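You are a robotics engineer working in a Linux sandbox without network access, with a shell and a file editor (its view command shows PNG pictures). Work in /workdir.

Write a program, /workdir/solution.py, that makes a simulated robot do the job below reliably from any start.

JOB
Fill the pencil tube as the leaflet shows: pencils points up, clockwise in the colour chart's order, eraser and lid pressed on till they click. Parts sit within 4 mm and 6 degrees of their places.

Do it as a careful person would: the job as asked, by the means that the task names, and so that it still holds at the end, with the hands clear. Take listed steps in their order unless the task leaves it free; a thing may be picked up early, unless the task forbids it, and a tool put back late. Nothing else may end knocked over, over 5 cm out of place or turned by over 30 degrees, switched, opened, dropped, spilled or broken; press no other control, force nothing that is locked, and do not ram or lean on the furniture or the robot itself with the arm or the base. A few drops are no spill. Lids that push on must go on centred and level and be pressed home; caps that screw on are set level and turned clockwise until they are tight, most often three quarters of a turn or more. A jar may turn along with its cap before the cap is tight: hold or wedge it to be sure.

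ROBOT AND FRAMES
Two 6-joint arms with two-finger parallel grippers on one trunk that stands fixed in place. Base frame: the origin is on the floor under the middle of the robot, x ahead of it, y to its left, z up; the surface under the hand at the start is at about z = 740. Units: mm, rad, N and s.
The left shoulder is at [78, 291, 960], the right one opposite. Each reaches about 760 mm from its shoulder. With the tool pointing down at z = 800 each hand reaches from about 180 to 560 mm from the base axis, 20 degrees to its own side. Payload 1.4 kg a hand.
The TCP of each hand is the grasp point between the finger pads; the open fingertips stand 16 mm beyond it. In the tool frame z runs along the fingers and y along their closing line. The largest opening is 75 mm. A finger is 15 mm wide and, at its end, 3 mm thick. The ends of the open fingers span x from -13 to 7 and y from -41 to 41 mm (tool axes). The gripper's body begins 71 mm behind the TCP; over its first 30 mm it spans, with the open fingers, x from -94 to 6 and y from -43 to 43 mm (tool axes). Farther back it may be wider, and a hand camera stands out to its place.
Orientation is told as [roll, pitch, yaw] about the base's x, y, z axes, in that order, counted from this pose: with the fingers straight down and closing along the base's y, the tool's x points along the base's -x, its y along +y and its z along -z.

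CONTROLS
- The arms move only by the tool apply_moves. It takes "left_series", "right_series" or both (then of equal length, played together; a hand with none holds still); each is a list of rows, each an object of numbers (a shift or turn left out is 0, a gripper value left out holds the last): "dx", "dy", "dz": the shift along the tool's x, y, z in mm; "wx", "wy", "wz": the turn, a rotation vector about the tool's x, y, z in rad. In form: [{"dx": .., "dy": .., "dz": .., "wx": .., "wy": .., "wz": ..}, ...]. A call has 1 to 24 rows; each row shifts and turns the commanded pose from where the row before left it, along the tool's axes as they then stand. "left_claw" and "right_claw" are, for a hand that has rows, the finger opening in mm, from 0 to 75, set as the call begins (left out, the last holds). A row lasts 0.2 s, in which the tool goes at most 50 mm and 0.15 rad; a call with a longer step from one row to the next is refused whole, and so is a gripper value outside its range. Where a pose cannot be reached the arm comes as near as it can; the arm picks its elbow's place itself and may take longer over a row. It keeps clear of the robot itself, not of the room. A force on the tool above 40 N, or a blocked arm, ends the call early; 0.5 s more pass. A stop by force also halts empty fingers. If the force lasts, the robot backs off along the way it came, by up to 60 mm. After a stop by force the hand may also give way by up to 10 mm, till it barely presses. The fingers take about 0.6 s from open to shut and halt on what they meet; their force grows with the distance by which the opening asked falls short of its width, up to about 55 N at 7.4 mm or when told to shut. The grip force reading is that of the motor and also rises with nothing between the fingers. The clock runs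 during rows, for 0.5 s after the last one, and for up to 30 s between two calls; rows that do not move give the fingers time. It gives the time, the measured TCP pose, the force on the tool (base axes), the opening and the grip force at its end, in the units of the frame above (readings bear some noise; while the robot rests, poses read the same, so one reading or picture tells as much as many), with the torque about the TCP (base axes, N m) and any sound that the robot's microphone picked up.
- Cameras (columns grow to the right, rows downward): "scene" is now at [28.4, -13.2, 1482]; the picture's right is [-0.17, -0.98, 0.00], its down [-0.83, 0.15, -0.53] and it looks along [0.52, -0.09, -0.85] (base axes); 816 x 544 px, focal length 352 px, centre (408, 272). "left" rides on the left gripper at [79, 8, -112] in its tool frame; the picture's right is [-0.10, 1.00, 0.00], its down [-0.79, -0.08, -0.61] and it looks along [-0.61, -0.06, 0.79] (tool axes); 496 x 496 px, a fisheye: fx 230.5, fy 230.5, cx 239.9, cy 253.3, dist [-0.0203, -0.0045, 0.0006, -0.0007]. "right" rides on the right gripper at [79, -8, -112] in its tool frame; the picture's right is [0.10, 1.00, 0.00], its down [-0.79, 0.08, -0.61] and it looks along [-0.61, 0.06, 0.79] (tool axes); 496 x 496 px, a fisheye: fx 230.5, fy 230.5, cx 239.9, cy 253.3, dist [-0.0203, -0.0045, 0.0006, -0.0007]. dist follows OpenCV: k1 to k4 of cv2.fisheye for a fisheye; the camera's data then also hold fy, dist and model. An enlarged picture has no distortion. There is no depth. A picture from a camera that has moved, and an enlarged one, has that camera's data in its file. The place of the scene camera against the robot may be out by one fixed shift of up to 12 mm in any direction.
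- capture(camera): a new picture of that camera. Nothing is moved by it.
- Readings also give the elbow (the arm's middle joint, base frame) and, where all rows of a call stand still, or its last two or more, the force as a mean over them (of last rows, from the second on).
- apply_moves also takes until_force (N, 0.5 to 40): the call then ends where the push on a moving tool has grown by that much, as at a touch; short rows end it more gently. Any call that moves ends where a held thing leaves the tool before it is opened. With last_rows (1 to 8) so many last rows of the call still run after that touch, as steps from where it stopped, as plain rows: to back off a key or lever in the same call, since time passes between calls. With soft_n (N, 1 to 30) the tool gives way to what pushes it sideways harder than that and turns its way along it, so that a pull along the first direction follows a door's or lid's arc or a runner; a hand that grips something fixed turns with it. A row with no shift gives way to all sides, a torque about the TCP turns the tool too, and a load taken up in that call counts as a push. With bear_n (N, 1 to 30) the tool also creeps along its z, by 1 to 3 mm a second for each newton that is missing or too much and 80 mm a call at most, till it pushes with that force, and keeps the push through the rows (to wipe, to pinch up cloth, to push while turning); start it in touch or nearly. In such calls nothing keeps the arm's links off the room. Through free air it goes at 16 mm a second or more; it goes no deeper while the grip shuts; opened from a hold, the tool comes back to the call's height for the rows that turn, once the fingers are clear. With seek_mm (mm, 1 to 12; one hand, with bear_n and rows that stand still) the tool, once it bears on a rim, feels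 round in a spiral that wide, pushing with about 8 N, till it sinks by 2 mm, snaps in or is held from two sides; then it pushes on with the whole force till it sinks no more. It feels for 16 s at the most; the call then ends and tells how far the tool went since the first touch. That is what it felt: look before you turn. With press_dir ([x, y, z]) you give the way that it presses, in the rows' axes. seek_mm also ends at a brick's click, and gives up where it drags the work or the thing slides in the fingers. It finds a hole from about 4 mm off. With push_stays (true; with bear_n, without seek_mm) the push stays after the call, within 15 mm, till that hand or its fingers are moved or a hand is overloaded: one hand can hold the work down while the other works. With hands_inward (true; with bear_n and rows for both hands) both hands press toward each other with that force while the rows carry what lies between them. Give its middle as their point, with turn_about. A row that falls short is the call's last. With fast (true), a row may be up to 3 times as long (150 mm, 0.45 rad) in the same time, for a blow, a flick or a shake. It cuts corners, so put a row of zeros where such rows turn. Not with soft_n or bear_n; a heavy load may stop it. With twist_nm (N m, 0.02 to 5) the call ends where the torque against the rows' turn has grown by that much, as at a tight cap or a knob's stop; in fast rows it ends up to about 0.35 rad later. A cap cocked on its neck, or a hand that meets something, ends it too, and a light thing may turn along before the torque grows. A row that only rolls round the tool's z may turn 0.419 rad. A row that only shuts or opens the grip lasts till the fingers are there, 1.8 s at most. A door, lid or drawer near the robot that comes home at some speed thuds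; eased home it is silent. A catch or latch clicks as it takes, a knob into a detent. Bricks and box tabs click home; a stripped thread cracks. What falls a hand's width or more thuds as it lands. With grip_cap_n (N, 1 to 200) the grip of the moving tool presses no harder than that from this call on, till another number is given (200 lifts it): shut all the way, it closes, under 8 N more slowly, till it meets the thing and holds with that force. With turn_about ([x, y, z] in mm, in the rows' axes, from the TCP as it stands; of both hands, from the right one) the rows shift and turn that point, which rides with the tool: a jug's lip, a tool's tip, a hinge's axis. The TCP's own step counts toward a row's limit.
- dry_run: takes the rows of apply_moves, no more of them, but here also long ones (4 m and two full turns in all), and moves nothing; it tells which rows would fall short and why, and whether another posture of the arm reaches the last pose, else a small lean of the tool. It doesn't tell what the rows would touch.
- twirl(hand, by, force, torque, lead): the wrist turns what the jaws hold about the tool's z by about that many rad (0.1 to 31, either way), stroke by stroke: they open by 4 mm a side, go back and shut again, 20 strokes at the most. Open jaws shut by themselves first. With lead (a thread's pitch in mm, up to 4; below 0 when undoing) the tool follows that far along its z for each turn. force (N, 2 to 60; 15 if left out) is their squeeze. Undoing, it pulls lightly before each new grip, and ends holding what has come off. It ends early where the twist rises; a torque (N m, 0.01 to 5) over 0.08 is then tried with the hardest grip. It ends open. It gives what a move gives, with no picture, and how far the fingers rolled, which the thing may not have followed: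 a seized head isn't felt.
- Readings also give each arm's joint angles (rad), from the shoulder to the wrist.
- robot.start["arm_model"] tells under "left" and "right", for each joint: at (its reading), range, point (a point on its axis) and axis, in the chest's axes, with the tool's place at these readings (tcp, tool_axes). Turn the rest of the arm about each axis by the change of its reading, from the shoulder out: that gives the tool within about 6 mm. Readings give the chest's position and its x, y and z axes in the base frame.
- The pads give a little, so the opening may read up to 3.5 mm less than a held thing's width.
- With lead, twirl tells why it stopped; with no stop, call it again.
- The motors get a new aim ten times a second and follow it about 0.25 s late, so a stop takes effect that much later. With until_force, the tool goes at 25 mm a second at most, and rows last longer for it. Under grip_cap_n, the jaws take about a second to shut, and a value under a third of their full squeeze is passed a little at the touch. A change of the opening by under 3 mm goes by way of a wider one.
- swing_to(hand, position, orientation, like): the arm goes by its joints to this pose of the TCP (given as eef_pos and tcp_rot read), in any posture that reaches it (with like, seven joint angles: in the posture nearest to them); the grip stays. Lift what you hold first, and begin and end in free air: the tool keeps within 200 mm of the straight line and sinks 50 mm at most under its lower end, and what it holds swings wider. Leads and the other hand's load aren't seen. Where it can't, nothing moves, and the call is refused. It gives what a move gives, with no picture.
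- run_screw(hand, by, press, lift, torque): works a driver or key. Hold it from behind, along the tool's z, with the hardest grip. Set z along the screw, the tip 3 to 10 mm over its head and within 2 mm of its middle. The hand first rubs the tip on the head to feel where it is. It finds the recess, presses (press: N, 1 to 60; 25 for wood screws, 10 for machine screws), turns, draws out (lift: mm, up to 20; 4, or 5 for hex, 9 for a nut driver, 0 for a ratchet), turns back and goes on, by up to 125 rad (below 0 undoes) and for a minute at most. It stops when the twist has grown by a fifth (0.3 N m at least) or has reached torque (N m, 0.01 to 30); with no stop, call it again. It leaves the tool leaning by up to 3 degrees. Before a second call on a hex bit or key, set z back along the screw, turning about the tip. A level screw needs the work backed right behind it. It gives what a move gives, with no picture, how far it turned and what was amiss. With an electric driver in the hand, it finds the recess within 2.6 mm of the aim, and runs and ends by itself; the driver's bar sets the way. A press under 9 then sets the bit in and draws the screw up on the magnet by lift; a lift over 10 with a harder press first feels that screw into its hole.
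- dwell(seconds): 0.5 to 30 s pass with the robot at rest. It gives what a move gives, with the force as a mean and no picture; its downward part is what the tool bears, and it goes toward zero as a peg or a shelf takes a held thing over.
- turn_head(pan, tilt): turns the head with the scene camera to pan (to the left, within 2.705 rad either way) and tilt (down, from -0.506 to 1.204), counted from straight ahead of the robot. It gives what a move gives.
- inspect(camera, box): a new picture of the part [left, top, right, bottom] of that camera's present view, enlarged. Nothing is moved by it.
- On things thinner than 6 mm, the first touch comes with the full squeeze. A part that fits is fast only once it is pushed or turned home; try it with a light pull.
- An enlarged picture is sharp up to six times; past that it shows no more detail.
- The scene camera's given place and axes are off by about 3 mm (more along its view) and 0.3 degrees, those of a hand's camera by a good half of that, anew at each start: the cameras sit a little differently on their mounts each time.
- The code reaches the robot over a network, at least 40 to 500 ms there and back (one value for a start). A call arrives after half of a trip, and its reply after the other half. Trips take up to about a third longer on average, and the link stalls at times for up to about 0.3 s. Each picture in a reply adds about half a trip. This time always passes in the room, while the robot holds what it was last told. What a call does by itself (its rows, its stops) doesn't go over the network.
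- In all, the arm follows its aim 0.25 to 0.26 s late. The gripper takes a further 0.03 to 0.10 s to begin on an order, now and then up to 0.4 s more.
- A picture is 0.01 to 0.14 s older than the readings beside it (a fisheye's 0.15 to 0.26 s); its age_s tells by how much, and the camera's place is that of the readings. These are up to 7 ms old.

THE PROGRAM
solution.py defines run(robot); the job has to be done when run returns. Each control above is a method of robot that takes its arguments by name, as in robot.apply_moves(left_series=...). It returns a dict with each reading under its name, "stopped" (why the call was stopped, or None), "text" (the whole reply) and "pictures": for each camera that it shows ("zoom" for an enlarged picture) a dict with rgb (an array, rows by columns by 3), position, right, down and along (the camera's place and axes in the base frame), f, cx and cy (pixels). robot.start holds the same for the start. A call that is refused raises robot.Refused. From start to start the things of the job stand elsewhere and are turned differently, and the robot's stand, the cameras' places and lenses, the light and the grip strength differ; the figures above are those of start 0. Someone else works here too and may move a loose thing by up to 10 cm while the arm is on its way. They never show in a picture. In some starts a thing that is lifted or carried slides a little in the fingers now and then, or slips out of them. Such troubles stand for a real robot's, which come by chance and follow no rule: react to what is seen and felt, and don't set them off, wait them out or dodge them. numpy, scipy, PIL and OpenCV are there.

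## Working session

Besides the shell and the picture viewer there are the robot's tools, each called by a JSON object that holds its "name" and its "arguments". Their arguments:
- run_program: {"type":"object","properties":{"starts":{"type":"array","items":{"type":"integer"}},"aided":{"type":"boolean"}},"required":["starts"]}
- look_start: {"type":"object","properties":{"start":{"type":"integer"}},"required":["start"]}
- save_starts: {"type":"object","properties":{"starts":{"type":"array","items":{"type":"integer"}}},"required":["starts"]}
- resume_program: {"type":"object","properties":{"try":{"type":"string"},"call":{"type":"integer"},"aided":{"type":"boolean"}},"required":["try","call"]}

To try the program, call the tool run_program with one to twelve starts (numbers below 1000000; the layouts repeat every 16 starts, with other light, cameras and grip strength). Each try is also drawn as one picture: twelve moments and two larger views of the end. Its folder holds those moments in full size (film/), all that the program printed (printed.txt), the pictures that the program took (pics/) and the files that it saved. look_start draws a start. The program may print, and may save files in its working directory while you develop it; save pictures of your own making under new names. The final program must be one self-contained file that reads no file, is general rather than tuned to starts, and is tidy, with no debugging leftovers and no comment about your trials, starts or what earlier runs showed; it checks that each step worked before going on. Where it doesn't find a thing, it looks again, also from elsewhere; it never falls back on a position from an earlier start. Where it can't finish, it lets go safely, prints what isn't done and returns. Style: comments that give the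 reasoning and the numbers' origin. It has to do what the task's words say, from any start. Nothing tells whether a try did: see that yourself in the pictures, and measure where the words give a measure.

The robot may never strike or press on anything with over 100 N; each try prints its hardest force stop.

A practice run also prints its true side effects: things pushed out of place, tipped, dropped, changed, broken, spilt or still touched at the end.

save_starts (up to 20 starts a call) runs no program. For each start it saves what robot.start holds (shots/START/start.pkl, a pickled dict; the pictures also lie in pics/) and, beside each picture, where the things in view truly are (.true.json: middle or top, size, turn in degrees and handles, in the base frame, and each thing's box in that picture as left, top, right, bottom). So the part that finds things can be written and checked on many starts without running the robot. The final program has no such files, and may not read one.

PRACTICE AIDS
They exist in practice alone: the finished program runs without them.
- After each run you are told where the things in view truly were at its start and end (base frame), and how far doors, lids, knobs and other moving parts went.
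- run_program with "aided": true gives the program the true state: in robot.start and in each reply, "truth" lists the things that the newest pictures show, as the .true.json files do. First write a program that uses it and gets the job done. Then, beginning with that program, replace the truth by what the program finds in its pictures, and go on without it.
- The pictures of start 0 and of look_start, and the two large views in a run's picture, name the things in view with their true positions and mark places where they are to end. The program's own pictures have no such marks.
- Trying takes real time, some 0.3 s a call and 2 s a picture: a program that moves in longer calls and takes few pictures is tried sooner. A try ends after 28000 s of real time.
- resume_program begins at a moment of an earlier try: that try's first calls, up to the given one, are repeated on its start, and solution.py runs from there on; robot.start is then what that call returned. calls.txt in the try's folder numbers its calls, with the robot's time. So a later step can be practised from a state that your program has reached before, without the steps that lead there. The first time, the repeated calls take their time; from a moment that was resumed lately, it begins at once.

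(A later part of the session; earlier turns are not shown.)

```bash
cd /workdir/dev; ls; wc -l parts/*.py; cat build.sh; ls /workdir /workdir/runs 2>/dev/null | head -60
```

```text
__pycache__
an1.py
an2.py
an3.py
an4.py
an5.py
an6.py
base.py
bp.py
build.sh
bundle.py
cal.pkl
col.py
dat.py
ed.py
extra.json
fit0.py
geo1.py
geo2.py
geo3.py
geo4.py
h.py
ho.py
ho2.py
jd.py
jf.py
jp.py
jp2.py
jr.py
kin0.py
mock.py
mont.py
parts
plot.py
pp.py
prof.py
show.py
sol.py
t1.py
t2.py
unw.py
  108 parts/0_head.py
  135 parts/1_arm.py
  129 parts/2_shapes.py
  180 parts/3_picture.py
  241 parts/4_world.py
  207 parts/5_rig.py
  141 parts/6_find.py
  494 parts/7_job.py
 1635 total
#!/bin/bash
cd /workdir/dev; cat parts/*.py > sol.py
/workdir:
dev
mock
pics
runs
shots
solution.py
start0
v

/workdir/runs:
002_start2
003_start2
004_start2
005_start18
005_start2
006_start18
006_start2
006_start5
007_start2
008_start18
008_start2
008_start34
009_start2
011_start18
011_start2
012_start18
012_start2
013_start2
014_start13
014_start4
014_start6
014_start8
014_start9
015_start2
016_start2
017_start13
017_start2
017_start4
017_start6
017_start8
018_start0
018_start1
018_start10
018_start12
018_start3
018_start7
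019_start1
019_start12
019_start13
019_start7
019_start9
```

```bash
cd /workdir/dev; cat parts/0_head.py parts/1_arm.py parts/2_shapes.py
```

```text
"""Fill the pencil tube as the leaflet shows.

Order of work: tube into the holder, insert into the tube, eraser onto the insert's pin,
ten pencils points up and clockwise in the chart's order, lid on.

The fits leave about a millimetre of play, while the arms' readings are off by several
millimetres and degrees. So one Kalman filter (World) holds the errors of the cameras and
arms together with the poses of all parts, and every picture corrects it by fitting the
parts' known outlines to the picture's edges. The arms (Arm) are steered joint by joint
against their friction. Job holds the steps and their checks.

Units: mm, rad, N, s. Poses are 4 x 4 matrices; a twist is a shift and a rotation vector.
"""
import itertools
from collections import namedtuple
from contextlib import suppress
from functools import cached_property, partial

import cv2
import numpy as np
from scipy.ndimage import gaussian_filter1d
from scipy.optimize import linear_sum_assignment
from scipy.spatial import ConvexHull

X, Y, Z = np.eye(3)
ZERO = np.zeros(3)
TABLE = 740.0  # height of the table top, from the task; it defines the estimate's heights


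class Setback(Exception):
    """A step did not work; the step is tried again from its beginning."""


# ------------------------------------------------------------------ rigid motions

def unit(v):
    return v / (np.linalg.norm(v, axis=-1, keepdims=True) + 1e-12)


def frame(shift=ZERO, turn=ZERO):
    """The pose with this position and this rotation vector."""
    pose = np.eye(4)
    pose[:3, :3] = cv2.Rodrigues(np.asarray(turn, float))[0]
    pose[:3, 3] = shift
    return pose


def from_axes(origin, x, y, z):
    return np.vstack([np.column_stack([x, y, z, origin]), [0, 0, 0, 1]])


def from_twist(twist):
    return frame(twist[:3], twist[3:])


def twist_of(pose):
    return np.concatenate([pose[:3, 3], cv2.Rodrigues(pose[:3, :3])[0].ravel()])


def inverse(pose):
    back = np.eye(4)
    back[:3, :3] = pose[:3, :3].T
    back[:3, 3] = -pose[:3, 3] @ pose[:3, :3]
    return back


def carry(pose, points):
    """Points given in a pose's axes, told in the axes that the pose is given in."""
    return points @ pose[:3, :3].T + pose[:3, 3]


def shifted(pose, shift):
    moved = pose.copy()
    moved[:3, 3] += shift
    return moved


def adjoint(pose):
    """Maps a small twist in a pose's own axes to the same motion in the outer axes."""
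    matrix = np.zeros((6, 6))
    matrix[:3, :3] = matrix[3:, 3:] = pose[:3, :3]
    matrix[:3, 3:] = np.cross(pose[:3, 3], pose[:3, :3].T).T
    return matrix


def along(origin, axis, across=Z):
    """A pose whose z runs along axis and whose y lies as near to across as it can."""
    x = unit(np.cross(across, axis))
    return from_axes(origin, x, np.cross(axis, x), axis)


def hand_pose(position, heading, tilt):
    """The tool with a level closing line, leaning by tilt from straight down toward heading."""
    return frame(position, Z * heading) @ frame(turn=Y * (np.pi - tilt))


def bearing(v):
    return np.arctan2(v[1], v[0])


def wrap(angle):
    return (angle + np.pi) % (2 * np.pi) - np.pi


def circle(radius, height, count):
    angles = 2 * np.pi * np.arange(count) / count
    return np.column_stack([radius * np.cos(angles), radius * np.sin(angles), np.full(count, height)])


# ------------------------------------------------------------------ the arms

# Joint axes, the links after them and the ranges, as robot.start["arm_model"] tells them.
# The last link ends at the TCP. Angles count as for the right arm; the left is its mirror.
AXES = np.array([Z, Y, Y, Y, X, Z])
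LINKS = np.array([[20, 0, 0], [0, 0, 264], [-60, 0, 245], [0, 0, 74], [0, 0, 0], [44, 0, 166.3]])
LOWER = np.array([-2.583, -1.536, 0.3, -1.536, -1.536, -2.059])
UPPER = np.array([3.019, 2.059, 3.054, 1.536, 1.536, 2.059])

# A joint moves only once its aim is this far ahead (rad, measured in small steps).
FRICTION = np.array([0.006, 0.022, 0.016, 0.018, 0.010, 0.009])
# Torque per radian of aim beyond that (N m, measured by pressing on the table).
STIFFNESS = np.array([70.0, 65.0, 75.0, 13.0, 11.0, 10.0])
# The soft wrist joints trail the others by about 0.09 s, which is this part of a row.
WRIST_LEAD = np.array([0, 0, 0, 0.45, 0.45, 0.45])


class Hull:
    """A convex piece of the robot: its faces for lines of sight, its skin for clearances."""

    def __init__(self, corners):
        corners = np.array(corners, float)
        faces = np.unique(ConvexHull(corners).equations.round(4), axis=0)
        self.faces = np.resize(faces, (12, 4))  # repeated to one length, so that hulls stack
        halves = [(a + b) / 2 for a, b in itertools.combinations(corners, 2)]
        self.skin = np.unique(np.vstack([corners, halves]), axis=0)


def block(*ranges):
    return Hull(list(itertools.product(*ranges)))


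# Pieces by the link that carries them (6 is the tool), from the task's figures and pictures.
PIECES = [(1, block((-33, 33), (-35, 35), (-30, 290))),
          (2, block((-88, 28), (-34, 34), (-28, 70))),
          (2, block((-86, -34), (-27, 27), (70, 272))),
          (3, block((-70, 30), (-32, 32), (0, 102))),
          (6, block((-74, -14), (-30, 30), (-166, -95))),
          (6, block((-94, 6), (-46, 46), (-101, -70))),
          (6, block((-22, 75), (-12, 12), (-134, -120))),
          (6, block((70, 102), (-21, 21), (-137, -106)))]
# A finger is a wedge: (x, thickness, z) of its corners, with the pad's face at y = 0.
FINGER = [(3, 3, 16), (-7.5, 3, 16), (10, 25, -69), (-89, 12, -69)]
FINGERS = {side: Hull([(x, side * y, z) for x, thick, z in FINGER for y in (0, thick)])
           for side in (1, -1)}


def chain(q):
    """Poses of the six links and of the tool, seen from the shoulder."""
    poses, pose, link = [], np.eye(4), ZERO
    for axis, angle, next_link in zip(AXES, q, LINKS):
        pose = pose @ frame(link, axis * angle)
        poses.append(pose)
        link = next_link
    return poses + [pose @ frame(link)]


def joints_for(pose):
    """Joint angles (elbow up) for a tool pose seen from the shoulder; None if too far."""
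    wrist = carry(pose, -LINKS[5])
    swivel = bearing(wrist)
    rest = frame(turn=-Z * swivel) @ pose
    sway, pitch = -np.arcsin(np.clip(rest[1, 2], -1, 1)), np.arctan2(rest[0, 2], rest[2, 2])
    roll = bearing((frame(turn=-X * sway) @ frame(turn=-Y * pitch) @ rest)[:, 0])
    out = np.hypot(*wrist[:2]) - LINKS[0, 0] - LINKS[3, 2] * np.sin(pitch)
    up = wrist[2] - LINKS[3, 2] * np.cos(pitch)
    upper, fore = LINKS[1, 2], np.linalg.norm(LINKS[2])
    cosine = (out ** 2 + up ** 2 - upper ** 2 - fore ** 2) / (2 * upper * fore)
    if abs(cosine) > 1:
        return None
    bend = np.arccos(cosine)
    shoulder = np.arctan2(out, up) - np.arctan2(fore * np.sin(bend), upper + fore * cosine)
    elbow = bend + np.arctan2(-LINKS[2, 0], LINKS[2, 2])
    return np.array([swivel, shoulder, elbow, wrap(pitch - shoulder - elbow), sway, roll])


def room_left(q):
    """How far the joint that is nearest to an end of its range can still turn."""
    return -1.0 if q is None else min((q - LOWER).min(), (UPPER - q).min())


class Arm:
    """What is read from one arm and what it was told."""

    def __init__(self, side, reply):
        self.side = side
        self.outward = 1 if side == "left" else -1
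        self.shoulder = frame([60, 300 * self.outward, 960])
        self.read(reply)
        self.aim = self.q.copy()
        self.last_way = np.zeros(6)  # the way each joint last moved
        self.opening = self.width
        self.slack = {1: FRICTION.copy(), -1: FRICTION.copy()}  # learnt anew as the arm moves
        self.holds, self.parked = None, False

    def read(self, reply):
        roll, pitch, yaw = reply[self.side + "_tcp_rot"]
        pose = (frame(reply[self.side + "_eef_pos"], Z * yaw) @ frame(turn=Y * pitch)
                @ frame(turn=X * roll) @ frame(turn=Y * np.pi))
        self.q = joints_for(inverse(self.shoulder) @ pose)
        self.width = reply[self.side + "_width"]
        self.force = np.array(reply[self.side + "_force"])

    def rows_through(self, aims):
        """Rows of apply_moves that take the commanded pose through these joint angles."""
        poses = [chain(q)[-1] for q in [self.aim] + list(aims)]
        return [dict(zip(("dx", "dy", "dz", "wx", "wy", "wz"), twist_of(inverse(a) @ b).tolist()))
                for a, b in zip(poses, poses[1:])]

    def ahead(self, step):
        """How far the aim has to lead each joint for it to move the way of step."""
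        return np.where(step > 0, self.slack[1], -self.slack[-1])

    def learn(self, step):
        """After a free move, the aim's lead on each moved joint is its friction there."""
        for way, slack in self.slack.items():
            moved = step * way > 0
            lead = np.clip(way * (self.aim - self.q), 0.1 * FRICTION, 2.2 * FRICTION)
            slack[moved] += 0.7 * (lead - slack)[moved]


def between(a, b, stride, swing=0.125):
    """Even steps in the joints from a to b, in which the tool goes stride and turns swing at most."""
    count = 1
    while True:
        path = np.linspace(a, b, count + 1)
        poses = [chain(q)[-1] for q in path]
        steps = np.array([twist_of(inverse(p) @ r) for p, r in zip(poses, poses[1:])])
        excess = max(np.linalg.norm(steps[:, :3], axis=1).max() / stride,
                     np.linalg.norm(steps[:, 3:], axis=1).max() / swing)
        if excess <= 1:
            return list(path[1:])
        count = int(np.ceil(count * excess))


# ------------------------------------------------------------------ the parts

Outline = namedtuple("Outline", "points tangents outward spins")
SMOOTH, LINE = 0, 1  # a profile's corner shows only against the background, or always


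class Shape:
    """A part that is round about its z axis, with z = 0 at its foot.

    profiles: runs of (radius, height, SMOOTH or LINE), outward along the underside, then up
    shells:   (inner radius, outer radius, foot, top) of what is solid and cannot be seen through
    clear:    further shells, which can be seen through
    paints:   (colour, points that show this colour from any side)
    marks:    circles (middle, radius) off the axis, which tell how the part is turned
    """

    def __init__(self, profiles, shells, paints, clear=(), marks=(), loose_edge=0.03):
        self.profiles = [np.array(profile, float) for profile in profiles]
        self.shells = np.array(shells, float)
        self.paints = [(colour, np.array(points, float)) for colour, points in paints]
        self.marks, self.loose_edge = marks, loose_edge
        self.solids = np.array([*shells, *clear], float)
        self.radius, self.height = self.solids[:, 1].max(), self.solids[:, 3].max()
        self.skin = np.vstack([circle(outer, z, int(outer / 2) + 3) for _, outer, foot, top in self.solids
                               for z in np.linspace(foot, top, int((top - foot) // 15) + 2)])

    def outline(self, eye):
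        """Points on the lines that the part shows to an eye at this place, hidden or not."""
        rows = [row for profile in self.profiles for row in self.profile_lines(profile, eye)]
        for middle, radius in self.marks:
            rows += [(middle + radius * out, np.cross(Z, out), ZERO, middle) for out in circle(1, 0, 8)]
        return Outline(*np.array(rows).transpose(1, 0, 2))

    def profile_lines(self, profile, eye):
        toward, distance = unit(eye * [1, 1, 0]), np.hypot(*eye[:2])
        sideways = np.cross(Z, toward)
        corners = profile[:, :2]
        normals = unit(np.diff(corners, axis=0)[:, ::-1] * [1, -1])
        # A band of the surface faces the eye where slope * cos(angle from the eye's side) > least.
        slope = normals[:, 0] * distance
        least = normals[:, 0] * corners[:-1, 0] - normals[:, 1] * (eye[2] - corners[:-1, 1])
        for k in np.flatnonzero(abs(least) < slope):  # bands that turn away: straight flanks
            cosine, run = least[k] / slope[k], corners[k + 1] - corners[k]
            length = np.linalg.norm(run)
            count = int(min(length / 1.5, 4 + length / 12))
            for side in (1, -1):
                out = toward * cosine + sideways * side * np.sqrt(1 - cosine ** 2)
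                for r, z in corners[k] + run * (np.arange(count)[:, None] + 0.5) / max(count, 1):
                    yield (out * r + Z * z, unit(out * run[0] + Z * run[1]),
                           out * normals[k, 0] + Z * normals[k, 1], ZERO)
        for k, (r, z, kind) in enumerate(profile[1:-1]):  # corners: arcs, with more points on wide ones
            count = 2 * int(4 * np.sqrt(r))
            angles = 2 * np.pi * (np.arange(count) + 0.5) / count
            before, after = slope[k:k + 2, None] * np.cos(angles) > least[k:k + 2, None]
            brink, normal = before != after, unit(normals[k] + normals[k + 1])
            outs = np.outer(np.cos(angles), toward) + np.outer(np.sin(angles), sideways)
            rounds = np.outer(np.cos(angles), sideways) - np.outer(np.sin(angles), toward)
            for i in np.flatnonzero(brink | (before & (kind == LINE))):
                yield outs[i] * r + Z * z, rounds[i], (outs[i] * normal[0] + Z * normal[1]) * brink[i], ZERO

    def hides(self, points, eye, margin):
        """Which points (own axes) lie behind the part, grown by margin, as seen from eye."""
        inner, outer, foot, top = (self.shells + margin * np.array([-1, 1, -1, 1])).T[:, :, None]
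        ray = eye - points
        rise = np.where(abs(ray[:, 2]) < 1e-6, 1e-6, ray[:, 2])
        first, last = np.sort(np.clip([(foot - points[:, 2]) / rise, (top - points[:, 2]) / rise], 0, 1), axis=0)
        nearest = -(points[:, :2] * ray[:, :2]).sum(1) / ((ray[:, :2] ** 2).sum(1) + 1e-9)
        at_first, at_last, at_nearest = (np.linalg.norm(points[:, :2] + t[..., None] * ray[:, :2], axis=-1)
                                         for t in (first, last, np.clip(nearest, first, last)))
        return ((last > first) & (at_nearest < outer) & (np.maximum(at_first, at_last) > inner)).any(0)

    def distance(self, points):
        """The least distance of points (own axes) from the part, taken as solid."""
        _, outer, foot, top = self.solids.T[:, :, None]
        beside = np.hypot(points[:, 0], points[:, 1]) - outer
        beyond = np.maximum(foot - points[:, 2], points[:, 2] - top)
        return np.hypot(np.maximum(beside, 0), np.maximum(beyond, 0)).min()


def on_axis(*heights):
    return [(0, 0, z) for z in heights]


# Colours as red, green and blue over those of the table's wood in the same camera, which
# takes out the light and the camera's cast. All sizes were measured in enlarged pictures.
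COLOURS = {"red": (0.9, 0.31, 0.34), "orange": (1.1, 0.69, 0.31), "yellow": (1.12, 1.1, 0.27),
           "green": (0.31, 0.85, 0.51), "teal": (0.21, 0.9, 1.18), "blue": (0.27, 0.47, 1.35),
           "purple": (0.54, 0.39, 1.1), "pink": (1.1, 0.73, 1.24), "brown": (0.52, 0.4, 0.34),
           "black": (0.23, 0.27, 0.31), "stone": (0.64, 0.8, 1.05), "card": (0.98, 0.65, 0.26),
           "ivory": (0.97, 1.09, 1.3), "rubber": (0.59, 1.05, 1.02), "cedar": (1.05, 1.05, 1.03),
           "wood": (1.0, 1.0, 1.0)}
# Clockwise from above, as the colour chart prints them and as steps 5 to 7 of the leaflet list them.
PENCILS = ("red", "orange", "yellow", "green", "teal", "blue", "purple", "pink", "brown", "black")
HOLES = circle(18.6, 79.8, 10)  # the holes' mouths in the insert, anticlockwise

SHAPES = {
    "holder": Shape([[(0, 0, SMOOTH), (57.5, 0, SMOOTH), (57.5, 26.1, SMOOTH), (56.3, 28.9, SMOOTH),
                      (53.5, 30, SMOOTH), (30.7, 30, LINE), (29.9, 27, SMOOTH), (29.9, 9.4, LINE),
                      (0, 9.4, SMOOTH)]],
                    [(30.7, 57.5, 0, 27), (30.7, 55, 27, 30)], [("stone", circle(44, 30, 12))]),
    "tube": Shape([[(0, 0, SMOOTH), (28.6, 0, SMOOTH), (28.6, 62.6, LINE), (28.6, 65.6, LINE),
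                    (28.6, 68, SMOOTH), (27.0, 68, SMOOTH), (27.0, 88, SMOOTH), (25.6, 88, LINE),
                    (25.6, 2, SMOOTH)]],
                  [(25.6, 28.6, 0, 68), (25.6, 27.0, 68, 88), (0, 25.6, 0, 2)],
                  [("card", circle(26.6, 80, 12))]),
    "insert": Shape([[(0, 0, SMOOTH), (24.8, 0, SMOOTH), (24.8, 79.8, LINE), (6.05, 79.8, SMOOTH),
                      (6.05, 104, SMOOTH), (2.6, 104, SMOOTH), (2.6, 111, SMOOTH), (1.6, 112, SMOOTH),
                      (0, 112, SMOOTH)]],
                    [(0, 24.8, 0, 79.8), (0, 6.05, 79.8, 104), (0, 2.6, 104, 112)],
                    [("ivory", on_axis(10, 20, 30, 40, 85, 92, 99))],
                    marks=[(hole, 5.55) for hole in HOLES]),
    "eraser": Shape([[(0, 0, SMOOTH), (7.7, 0, SMOOTH), (8.5, 0.8, SMOOTH), (8.5, 21.5, SMOOTH),
                      (7.8, 23.3, SMOOTH), (6.0, 24, SMOOTH), (0, 24, SMOOTH)]],
                    [(0, 8.5, 0, 22), (0, 7, 22, 24)], [("rubber", on_axis(2, 7, 12, 17, 22))]),
    "lid": Shape([[(27.3, 0.4, SMOOTH), (29.2, 0.4, SMOOTH), (29.2, 5.3, LINE), (29.2, 6, SMOOTH)],
                  [(29.3, 113, SMOOTH), (29.3, 114, LINE), (29.3, 122, SMOOTH), (25.4, 122, LINE),
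                   (25.4, 120, SMOOTH)]],
                 [(27.3, 29.2, 0.4, 5.3), (25.4, 29.3, 114, 122)], [("card", circle(27.3, 120, 12))],
                 clear=[(27.3, 29.3, 5.3, 114)]),
}
# A pencil is six-sided, 7 mm over the flats and 8 over the corners, so its flanks are loose.
SHAPES.update({
    name: Shape([[(0, 0, SMOOTH), (2.8, 0, SMOOTH), (3.7, 0.9, SMOOTH), (3.7, 156.8, LINE),
                  (0.4, 175, SMOOTH), (0, 175, SMOOTH)]],
                [(0, 3.8, 0, 157), (0, 0.5, 157, 175)],
                [(name, on_axis(*np.linspace(4, 152, 12))), ("cedar", on_axis(162, 166))],
                loose_edge=0.25) for name in PENCILS})
```

```bash
cd /workdir/dev; cat parts/3_picture.py parts/4_world.py
```

```text
# ------------------------------------------------------------------ pictures

DIRECTIONS = 8  # edge directions that are told apart in the coarse search


def colour_features(tint):
    """Hue and brightness of colours, scaled so that shading moves them by about 1."""
    total = tint.sum(-1, keepdims=True) + 0.05
    return np.concatenate([tint / total / 0.07, np.log(total) / 0.6], axis=-1)


class Picture:
    """One picture, with its lens and the maps that the outline search reads."""

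    def __init__(self, camera, data, wood=None):
        self.camera = camera
        self.pose = from_axes(data["position"], data["right"], data["down"], data["along"])
        self.pose = from_twist(twist_of(self.pose))  # the axes come rounded: square them up
        self.focal, self.centre = data["f"], np.array([data["cx"], data["cy"]])
        self.fisheye = data["dist"] if data.get("model") == "fisheye" else None
        self.rgb = data["rgb"].astype(np.float32)
        self.size = np.array(self.rgb.shape[1::-1])
        self.wood = self.wood_colour() if wood is None else wood
        self.likenesses = {}

    def project(self, points):
        """Pixels of points given in the camera's axes."""
        across, depth = points[..., :2], np.maximum(points[..., 2:], 1)
        if self.fisheye is None:
            return across * (self.focal / depth) + self.centre
        radius = np.linalg.norm(across, axis=-1, keepdims=True) + 1e-9
        angle = np.arctan2(radius, depth)
        bent = angle * np.polyval([*self.fisheye[::-1], 1], angle ** 2)
        return across * (self.focal * bent / radius) + self.centre

    def cells(self, points):
        """Columns and rows of the pixels nearest to points given in the camera's axes."""
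        pixels = np.moveaxis(self.project(points), -1, 0)
        return [np.clip(values + 0.5, 0, size - 1).astype(int) for values, size in zip(pixels, self.size)]

    def like(self, colour, points):
        """0 to 1 for points in the camera's axes: how like this colour the picture is there."""
        x, y = self.cells(points)
        return self.likeness(colour)[y, x] / 255

    def shows(self, points, border=4):
        """Which points (camera's axes) fall into the picture; a fisheye ends 61 degrees out."""
        pixels = self.project(points)
        inside = ((pixels > border) & (pixels < self.size - 1 - border)).all(-1)
        return inside & (unit(points)[..., 2] > np.cos(np.radians(61)))

    def sample(self, pixels):
        return cv2.remap(self.rgb, pixels.astype(np.float32), None, cv2.INTER_LINEAR,
                         borderMode=cv2.BORDER_REPLICATE)

    def wood_colour(self):
        """The usual colour among the warm, moderately saturated spots of the table in view."""
        spots = carry(inverse(self.pose), table_grid(10))
        colours = self.sample(self.project(spots[self.shows(spots)])[None])[0] + 1
        steps = -np.diff(np.log(colours), axis=1)
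        return np.median(colours[((steps > 0.1) & (steps < 0.65)).all(1)], axis=0)

    @cached_property
    def features(self):
        return colour_features(cv2.GaussianBlur(self.rgb, (0, 0), 0.6) / self.wood)

    def likeness(self, colour):
        """Map of how like this colour the pixels are, 0 to 255."""
        if colour not in self.likenesses:
            gap = self.features - colour_features(np.float32(COLOURS[colour]))
            self.likenesses[colour] = (255 * np.exp(-0.5 * np.einsum("ijk,ijk->ij", gap, gap))).astype(np.uint8)
        return self.likenesses[colour]

    @cached_property
    def edge_maps(self):
        """For each direction, a map of how clearly an edge runs that way, 0 to 255."""
        smooth = cv2.GaussianBlur(self.rgb, (0, 0), 0.8)
        dx, dy = (cv2.Sobel(smooth, -1, *order, scale=1 / 8) for order in ((1, 0), (0, 1)))
        xx, yy, xy = (np.einsum("ijk,ijk->ij", a, b) for a, b in ((dx, dx), (dy, dy), (dx, dy)))
        scale = 1 / (xx + yy + self.faint ** 2)
        plus, cross = (xx - yy) * scale, 2 * xy * scale  # the gradient's doubled angle
        doubled = 2 * np.pi * np.arange(DIRECTIONS) / DIRECTIONS
        return [cv2.addWeighted(plus, 400 * np.cos(a), cross, 400 * np.sin(a), -145, dtype=cv2.CV_8U)
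                for a in doubled]

    @property
    def faint(self):
        """The gradient (levels per pixel) that the wood's grain and the noise reach."""
        return 0.018 * self.wood.mean()

    def edges_near(self, pixels, normals, reach):
        """For each pixel the offset along its normal to the likeliest edge, and its clearness."""
        offsets = np.arange(-np.ceil(reach) - 2, np.ceil(reach) + 2.1, 0.5)
        line = pixels[:, None] + offsets[:, None] * normals[:, None]
        tangents = (normals[:, ::-1] * [1, -1])[:, None]
        strip = np.mean([self.sample(line + k * tangents) for k in (-1.5, 0, 1.5)], axis=0)
        slope = 2 * np.linalg.norm(gaussian_filter1d(strip, 1.4, axis=1, order=1), axis=2)
        before, here, after = slope[:, :-2], slope[:, 1:-1], slope[:, 2:]
        peak = (here >= before) & (here > after) & (abs(offsets[1:-1]) <= reach)
        best = np.argmax(peak * here * np.exp(-(offsets[1:-1] / reach) ** 2), axis=1)
        peak, before, here, after = (a[np.arange(len(best)), best] for a in (peak, before, here, after))
        between_samples = 0.25 * (before - after) / np.minimum(before - 2 * here + after, -1e-6)
        return ((offsets[1:-1][best] + between_samples) * peak,
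                peak * here ** 2 / (here ** 2 + self.faint ** 2))


def table_grid(step):
    """Spots on the table wherever an arm could work, out to 780 mm from a shoulder."""
    x, y = np.meshgrid(np.arange(230, 800, step), np.arange(-720, 560, step))
    spots = np.column_stack([x.ravel(), y.ravel(), np.full(x.size, TABLE)])
    return spots[np.hypot(spots[:, 0] - 60, abs(spots[:, 1]) - 300) < 780]


def point_motions(outline):
    """How each outline point moves with a twist of its part; turning a round part moves none."""
    motions = np.zeros((len(outline.points), 3, 6))
    motions[:, :, :3] = np.eye(3)
    for k, (axis, arms) in enumerate(zip((X, Y, Z), (outline.points, outline.points, outline.spins))):
        motions[:, :, 3 + k] = np.cross(axis, arms)
    return motions


def in_picture(picture, pose, outline):
    """Pixels and unit normals of an outline, and the normal shifts per twist and per swelling."""
    points = carry(pose, outline.points)
    pixels = picture.project(points)
    per_mm = np.stack([picture.project(points + 0.1 * axis) - pixels for axis in pose[:3, :3].T], axis=-1) / 0.1
    normals = unit(np.einsum("nij,nj->ni", per_mm, outline.tangents))[:, ::-1] * [1, -1]
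    across = np.einsum("ni,nij->nj", normals, per_mm)
    swelling = np.sign((across * outline.outward).sum(1)) * np.linalg.norm(across, axis=1)
    return pixels, normals, np.einsum("nj,njk->nk", across, point_motions(outline)), swelling


class Template:
    """A part's outline and paint at one pose, to be scored at many poses near it."""

    def __init__(self, picture, pose, outline, paints):
        _, normals, self.shifts, _ = in_picture(picture, pose, outline)
        direction = np.round(np.arctan2(normals[:, 1], normals[:, 0]) * DIRECTIONS / np.pi) % DIRECTIONS
        self.picture = picture
        self.maps = picture.edge_maps + [picture.likeness(colour) for colour, _ in paints]
        self.layers = np.concatenate([direction] + [np.full(len(spots), DIRECTIONS + k)
                                                    for k, (_, spots) in enumerate(paints)]).astype(int)
        points = np.vstack([outline.points] + [spots for _, spots in paints])
        painted = self.layers >= DIRECTIONS
        self.weights = np.where(painted, 0.3 / max(painted.sum(), 1), 0.7 / len(normals)) / 255
        spins = np.vstack([outline.spins, np.zeros((painted.sum(), 3))])
        self.points = carry(pose, points)
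        self.motions = pose[:3, :3] @ point_motions(Outline(points, None, None, spins))

    def scores(self, twists, leeway):
        """0 to 1 for each twist, letting every point miss by up to leeway pixels."""
        moved = self.points + (twists @ self.motions.reshape(-1, 6).T).reshape(len(twists), -1, 3)
        x, y = self.picture.cells(moved)
        left, top = max(x.min() - leeway, 0), max(y.min() - leeway, 0)
        window = np.s_[top:y.max() + leeway + 1, left:x.max() + leeway + 1]
        brush = np.ones((2 * leeway + 1,) * 2, np.uint8)
        maps = np.array([cv2.dilate(layer[window], brush) for layer in self.maps])
        return maps[self.layers, y - top, x - left] @ self.weights

    def search(self, covariance, count=1500):
        """The best twist within a covariance: a swarm of trials, drawn ever closer together."""
        random = np.random.default_rng(0)
        root = np.linalg.cholesky(covariance)
        modes = root @ np.linalg.svd(self.shifts @ root, full_matrices=False)[2].T
        sweep = np.percentile(abs(self.shifts @ modes), 95, axis=0) + 1e-9  # pixels per sigma
        leeway = 1
        while np.prod(np.maximum(2.5 * sweep / leeway, 1)) > count:
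            leeway = int(leeway * 1.3) + 1
        count = int(np.clip(20 * np.prod(np.maximum(2.5 * sweep / leeway, 1)), 200, count))
        trials = 1.4 * random.standard_normal((count, len(sweep)))
        while True:
            merit = self.scores(trials @ modes.T, leeway) - 0.004 * (trials ** 2).sum(1)
            best = trials[np.argsort(-merit)[:count // 12]]
            if leeway == 0:
                return modes @ best[0]
            scatter = np.minimum(0.6 * leeway / sweep, 0.5) * random.standard_normal((11, *best.shape))
            trials, leeway = np.vstack([best, *(best + scatter)]), leeway // 2


# ------------------------------------------------------------------ the estimate

def spread(shift, turn):
    """Standard deviations of a twist, each half given as one number or as three."""
    return np.concatenate([np.broadcast_to(shift, 3), np.broadcast_to(turn, 3)]).astype(float)


# What is left of an arm's error beyond its base and joint offsets, and over how much
# joint travel (rad) that rest changes; fitted to hand pictures of parts at known places.
PLAY, PLAY_TRAVEL = spread(1.5, 0.005), 0.6
# No single picture is trusted beyond this, for the errors of the shapes and of the edges.
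FIT_FLOOR = spread(0.12, 0.002)

TRAY_RIM = 10.0  # the trays are not tracked, so everything keeps above their rims

Fit = namedtuple("Fit", "name camera quality count twist covariance prior gain start")


class World:
    """Kalman filter over a tree of frames: arms, tools, cameras and parts.

    Each frame is its parent's pose times a nominal offset times a small unknown twist.
    A tool's nominal offset comes from the joint readings plus unknown joint offsets.
    """

    def __init__(self, arms, pictures):
        self.arms = arms
        names = ["scene", *SHAPES] + [side + piece for side in arms
                                      for piece in ("", " base", " joints", " tool")]
        self.slot = {name: slice(6 * k, 6 * k + 6) for k, name in enumerate(names)}
        self.state = np.zeros(6 * len(names))
        self.covariance = np.zeros((len(self.state),) * 2)
        self.parent, self.offset = {}, {}
        # Camera errors are the task's figures; the arms' were fitted to hand pictures.
        self.attach("scene", None, pictures["scene"].pose, spread(6, 0.006))
        for side, arm in arms.items():
            self.attach(side + " base", None, arm.shoulder, spread(4, 0.018))
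            self.attach(side + " joints", None, np.eye(4), spread(0.022, 0.022))
            self.attach(side + " tool", side + " base", np.eye(4), PLAY)
            self.attach(side, side + " tool", pictures[side].pose, spread(1.7, 0.003))
            self.offset[side] = inverse(arm.shoulder @ chain(arm.q)[-1]) @ pictures[side].pose

    @property
    def parts(self):
        return [name for name in SHAPES if self.knows(name)]

    def knows(self, name):
        return name is None or (name in self.parent and self.knows(self.parent[name]))

    def pose(self, name):
        if name is None:
            return np.eye(4)
        if name.endswith(" tool"):
            return self.links(self.arms[name[:-5]])[-1]
        return self.pose(self.parent[name]) @ self.offset[name] @ from_twist(self.state[self.slot[name]])

    def relative(self, name, other):
        return inverse(self.pose(other)) @ self.pose(name)

    def links(self, arm, q=None):
        """True poses of an arm's links and tool at its present or at other joint readings."""
        base = self.pose(arm.side + " base")
        angles = (arm.q if q is None else q) + self.state[self.slot[arm.side + " joints"]]
        poses = [base @ link for link in chain(angles)]
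        poses[-1] = poses[-1] @ from_twist(self.state[self.slot[arm.side + " tool"]])
        return poses

    def joints(self, arm, pose):
        """The joint readings at which the tool truly has this pose, or None."""
        play = from_twist(self.state[self.slot[arm.side + " tool"]])
        q = joints_for(inverse(self.pose(arm.side + " base")) @ pose @ inverse(play))
        return None if q is None else q - self.state[self.slot[arm.side + " joints"]]

    def joint_motions(self, arm, about=ZERO):
        """The twist about a point that each joint gives the tool, as columns."""
        links = np.array(self.links(arm)[:6])
        axes = np.einsum("kij,kj->ki", links[:, :3, :3], AXES)
        return np.hstack([np.cross(axes, about - links[:, :3, 3]), axes]).T

    def sensitivity(self, name):
        """How a frame moves, as a twist about the base's origin, with each unknown."""
        if name is None:
            return np.zeros((6, len(self.state)))
        matrix = self.sensitivity(self.parent[name])
        matrix[:, self.slot[name]] = adjoint(self.pose(name))
        if name.endswith(" tool"):
            matrix[:, self.slot[name[:-5] + " joints"]] = self.joint_motions(self.arms[name[:-5]])
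        return matrix

    def doubt(self, name, other):
        """Covariance of a frame's pose against another's, in its own axes, and its sensitivity."""
        matrix = adjoint(inverse(self.pose(name))) @ (self.sensitivity(name) - self.sensitivity(other))
        return matrix @ self.covariance @ matrix.T, matrix

    def attach(self, name, parent, pose, deviations, about=None):
        """Start a frame afresh at a pose, riding on parent."""
        slot = self.slot[name]
        self.parent[name], self.offset[name] = parent, inverse(self.pose(parent)) @ pose
        self.state[slot] = self.covariance[slot] = self.covariance[:, slot] = 0
        self.loosen(name, deviations, about)

    def loosen(self, name, deviations, about=None):
        """Allow for an unseen motion, told in the frame's own axes or in those of about."""
        root = np.diag(deviations)
        if about is not None:
            root = adjoint(inverse(self.pose(name)) @ about) @ root
        self.covariance[self.slot[name], self.slot[name]] += root @ root.T

    def forget(self, name):
        self.parent.pop(name, None)

    def travelled(self, arm, step):
        """An arm has moved: what was known of its play fades."""
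        kept, slot = np.exp(-np.linalg.norm(step) / PLAY_TRAVEL), self.slot[arm.side + " tool"]
        self.state[slot] *= kept
        self.covariance[slot] *= kept
        self.covariance[:, slot] *= kept
        self.loosen(arm.side + " tool", PLAY * np.sqrt(1 - kept ** 2))
        # The first joint has 0.003 rad of backlash each way, which its reading does not show.
        self.loosen(arm.side + " joints", np.eye(6)[0] * min(abs(step[0]), 0.002))

    # -- what is in the way

    def pieces(self, arm, q=None, opening=None):
        """Poses and hulls of an arm's pieces."""
        links = self.links(arm, q)
        half = (arm.width if opening is None else opening) / 2
        return ([(links[k], hull) for k, hull in PIECES]
                + [(links[-1] @ frame(Y * side * half), hull) for side, hull in FINGERS.items()])

    def obstacles(self, arm, ignore=()):
        """Points on the parts and on the other arm, which an arm has to keep away from."""
        points = [carry(self.pose(name), SHAPES[name].skin) for name in self.parts
                  if name != arm.holds and name not in ignore]
        for other in self.arms.values():
            if other is not arm:
                points += [carry(pose, hull.skin) for pose, hull in self.pieces(other)]
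        return np.vstack(points)

    def clearance(self, arm, q, obstacles, opening=None, coarse=True):
        """The least distance of an arm from the obstacles and from the table.

        Coarse moves also have to keep the load clear, and the fingertips off the table.
        """
        pieces = self.pieces(arm, q, opening)[2:]
        faces = np.vstack([hull.faces @ inverse(pose) for pose, hull in pieces])
        gaps = (obstacles @ faces[:, :3].T + faces[:, 3]).reshape(len(obstacles), len(pieces), -1).max(-1)
        low = [carry(pose, hull.skin)[:, 2].min() for pose, hull in pieces[:None if coarse else -2]]
        gap = min(gaps.min(), min(low) - TABLE - TRAY_RIM)
        if arm.holds and coarse:
            shape = SHAPES[arm.holds]
            pose = self.links(arm, q)[-1] @ self.relative(arm.holds, arm.side + " tool")
            gap = min(gap, shape.distance(carry(inverse(pose), obstacles)),
                      carry(pose, shape.skin)[:, 2].min() - TABLE - TRAY_RIM)
        return gap

    def blinds(self, camera):
        """A test for points that the robot or another part hides from a camera."""
        eye, faces = self.pose(camera)[:3, 3], []
        for arm in self.arms.values():
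            margin = 1.5 if arm.side == camera else 4  # a hand's own fingers are known best
            faces += [hull.faces @ inverse(pose) - [0, 0, 0, margin] for pose, hull in self.pieces(arm)]
        faces = np.array([f for f in faces if (f @ [*eye, 1]).max() > 0])  # not the camera's own case
        at_eye = faces @ [*eye, 1]
        parts = {name: inverse(self.pose(name)) for name in self.parts}

        def hidden(points, own):
            at_point = np.einsum("hfk,nk->nhf", faces[..., :3], points) + faces[..., 3]
            crossing = at_point / (at_point - at_eye + 1e-9)
            enters = np.where(at_point > 0, np.where(at_eye > 0, 2, crossing), 0).max(-1)
            leaves = np.where(at_eye > 0, np.where(at_point > 0, -1, crossing), 1).min(-1)
            mask = (enters < leaves).any(-1)
            for name, back in parts.items():
                if name != own:
                    mask |= SHAPES[name].hides(carry(back, points), carry(back, eye), 0.8)
            return mask
        return hidden

    # -- measuring

    def visible(self, picture, name, pose, hidden):
        """The outline and the paint of a part at a pose (camera's axes) that a picture can show."""
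        shape, eye, camera = SHAPES[name], inverse(pose)[:3, 3], self.pose(picture.camera)

        def seen(points):
            return picture.shows(carry(pose, points)) & ~hidden(carry(camera @ pose, points), name)

        outline = shape.outline(eye)
        keep = seen(outline.points) & ~shape.hides(outline.points, eye, -0.5)
        paints = [(colour, spots[seen(spots)]) for colour, spots in shape.paints]
        return Outline(*(a[keep] for a in outline)), paints

    def fit(self, picture, name):
        """Fit a part's outline to a picture without changing the estimate; None if out of sight."""
        start = self.relative(name, picture.camera)
        prior, matrix = self.doubt(name, picture.camera)
        prior += np.diag(FIT_FLOOR ** 2)
        hidden = self.blinds(picture.camera)
        outline, paints = self.visible(picture, name, start, hidden)
        if len(outline.points) < 10:
            return None
        twist = Template(picture, start, outline, paints).search(prior)
        # The seventh unknown is a swelling of the whole outline, by blur or by a pencil's roll.
        unknown, stiffness = np.append(twist, 0), np.zeros((7, 7))
        stiffness[:6, :6] = np.linalg.inv(prior)
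        for reach in (3.0, 2.0):
            pose = start @ from_twist(unknown[:6])
            outline, paints = self.visible(picture, name, pose, hidden)
            if len(outline.points) < 10:
                return None
            pixels, normals, shifts, swelling = in_picture(picture, pose, outline)
            per_mm = np.linalg.norm(shifts[:, :3], axis=1).mean()
            loose = SHAPES[name].loose_edge
            stiffness[6, 6] = 1 / (loose ** 2 + (0.1 / per_mm) ** 2)
            slopes = np.column_stack([shifts, swelling])
            swollen = pixels + normals * (swelling * unknown[6])[:, None]
            offsets, clearness = picture.edges_near(swollen, normals, reach + (0.1 + loose) * per_mm)
            wanted, tolerance = offsets + slopes @ unknown, 0.6 + 0.08 * per_mm
            for widening in (3, 2, 1.4, 1, 1):
                misses = (wanted - slopes @ unknown) / (tolerance * widening)
                weights = clearness / (1 + misses ** 2) ** 2
                normal = stiffness + slopes.T * weights @ slopes / tolerance ** 2
                unknown = np.linalg.solve(normal, slopes.T * weights @ wanted / tolerance ** 2)
        quality = np.mean(clearness * (abs(wanted - slopes @ unknown) < 1.3 * tolerance))
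        colour, spots = paints[0]
        if len(spots):  # a part of the wrong colour counts half at best
            quality *= np.interp(picture.like(colour, carry(pose, spots)).mean(), (0, 0.25), (0.5, 1))
        gain = self.covariance @ matrix.T @ stiffness[:6, :6]
        return Fit(name, picture.camera, quality, len(pixels), unknown[:6],
                   np.linalg.inv(normal)[:6, :6], prior, gain, start)

    def accept(self, fit):
        """Take a fit into the estimate. A second step makes up for the curvature of large turns."""
        matrix = self.doubt(fit.name, fit.camera)[1]
        goal = fit.start @ from_twist(matrix @ fit.gain @ fit.twist)
        self.state += fit.gain @ fit.twist
        self.state += fit.gain @ twist_of(inverse(self.relative(fit.name, fit.camera)) @ goal)
        self.covariance -= fit.gain @ (fit.prior - fit.covariance) @ fit.gain.T
        self.covariance = (self.covariance + self.covariance.T) / 2
```

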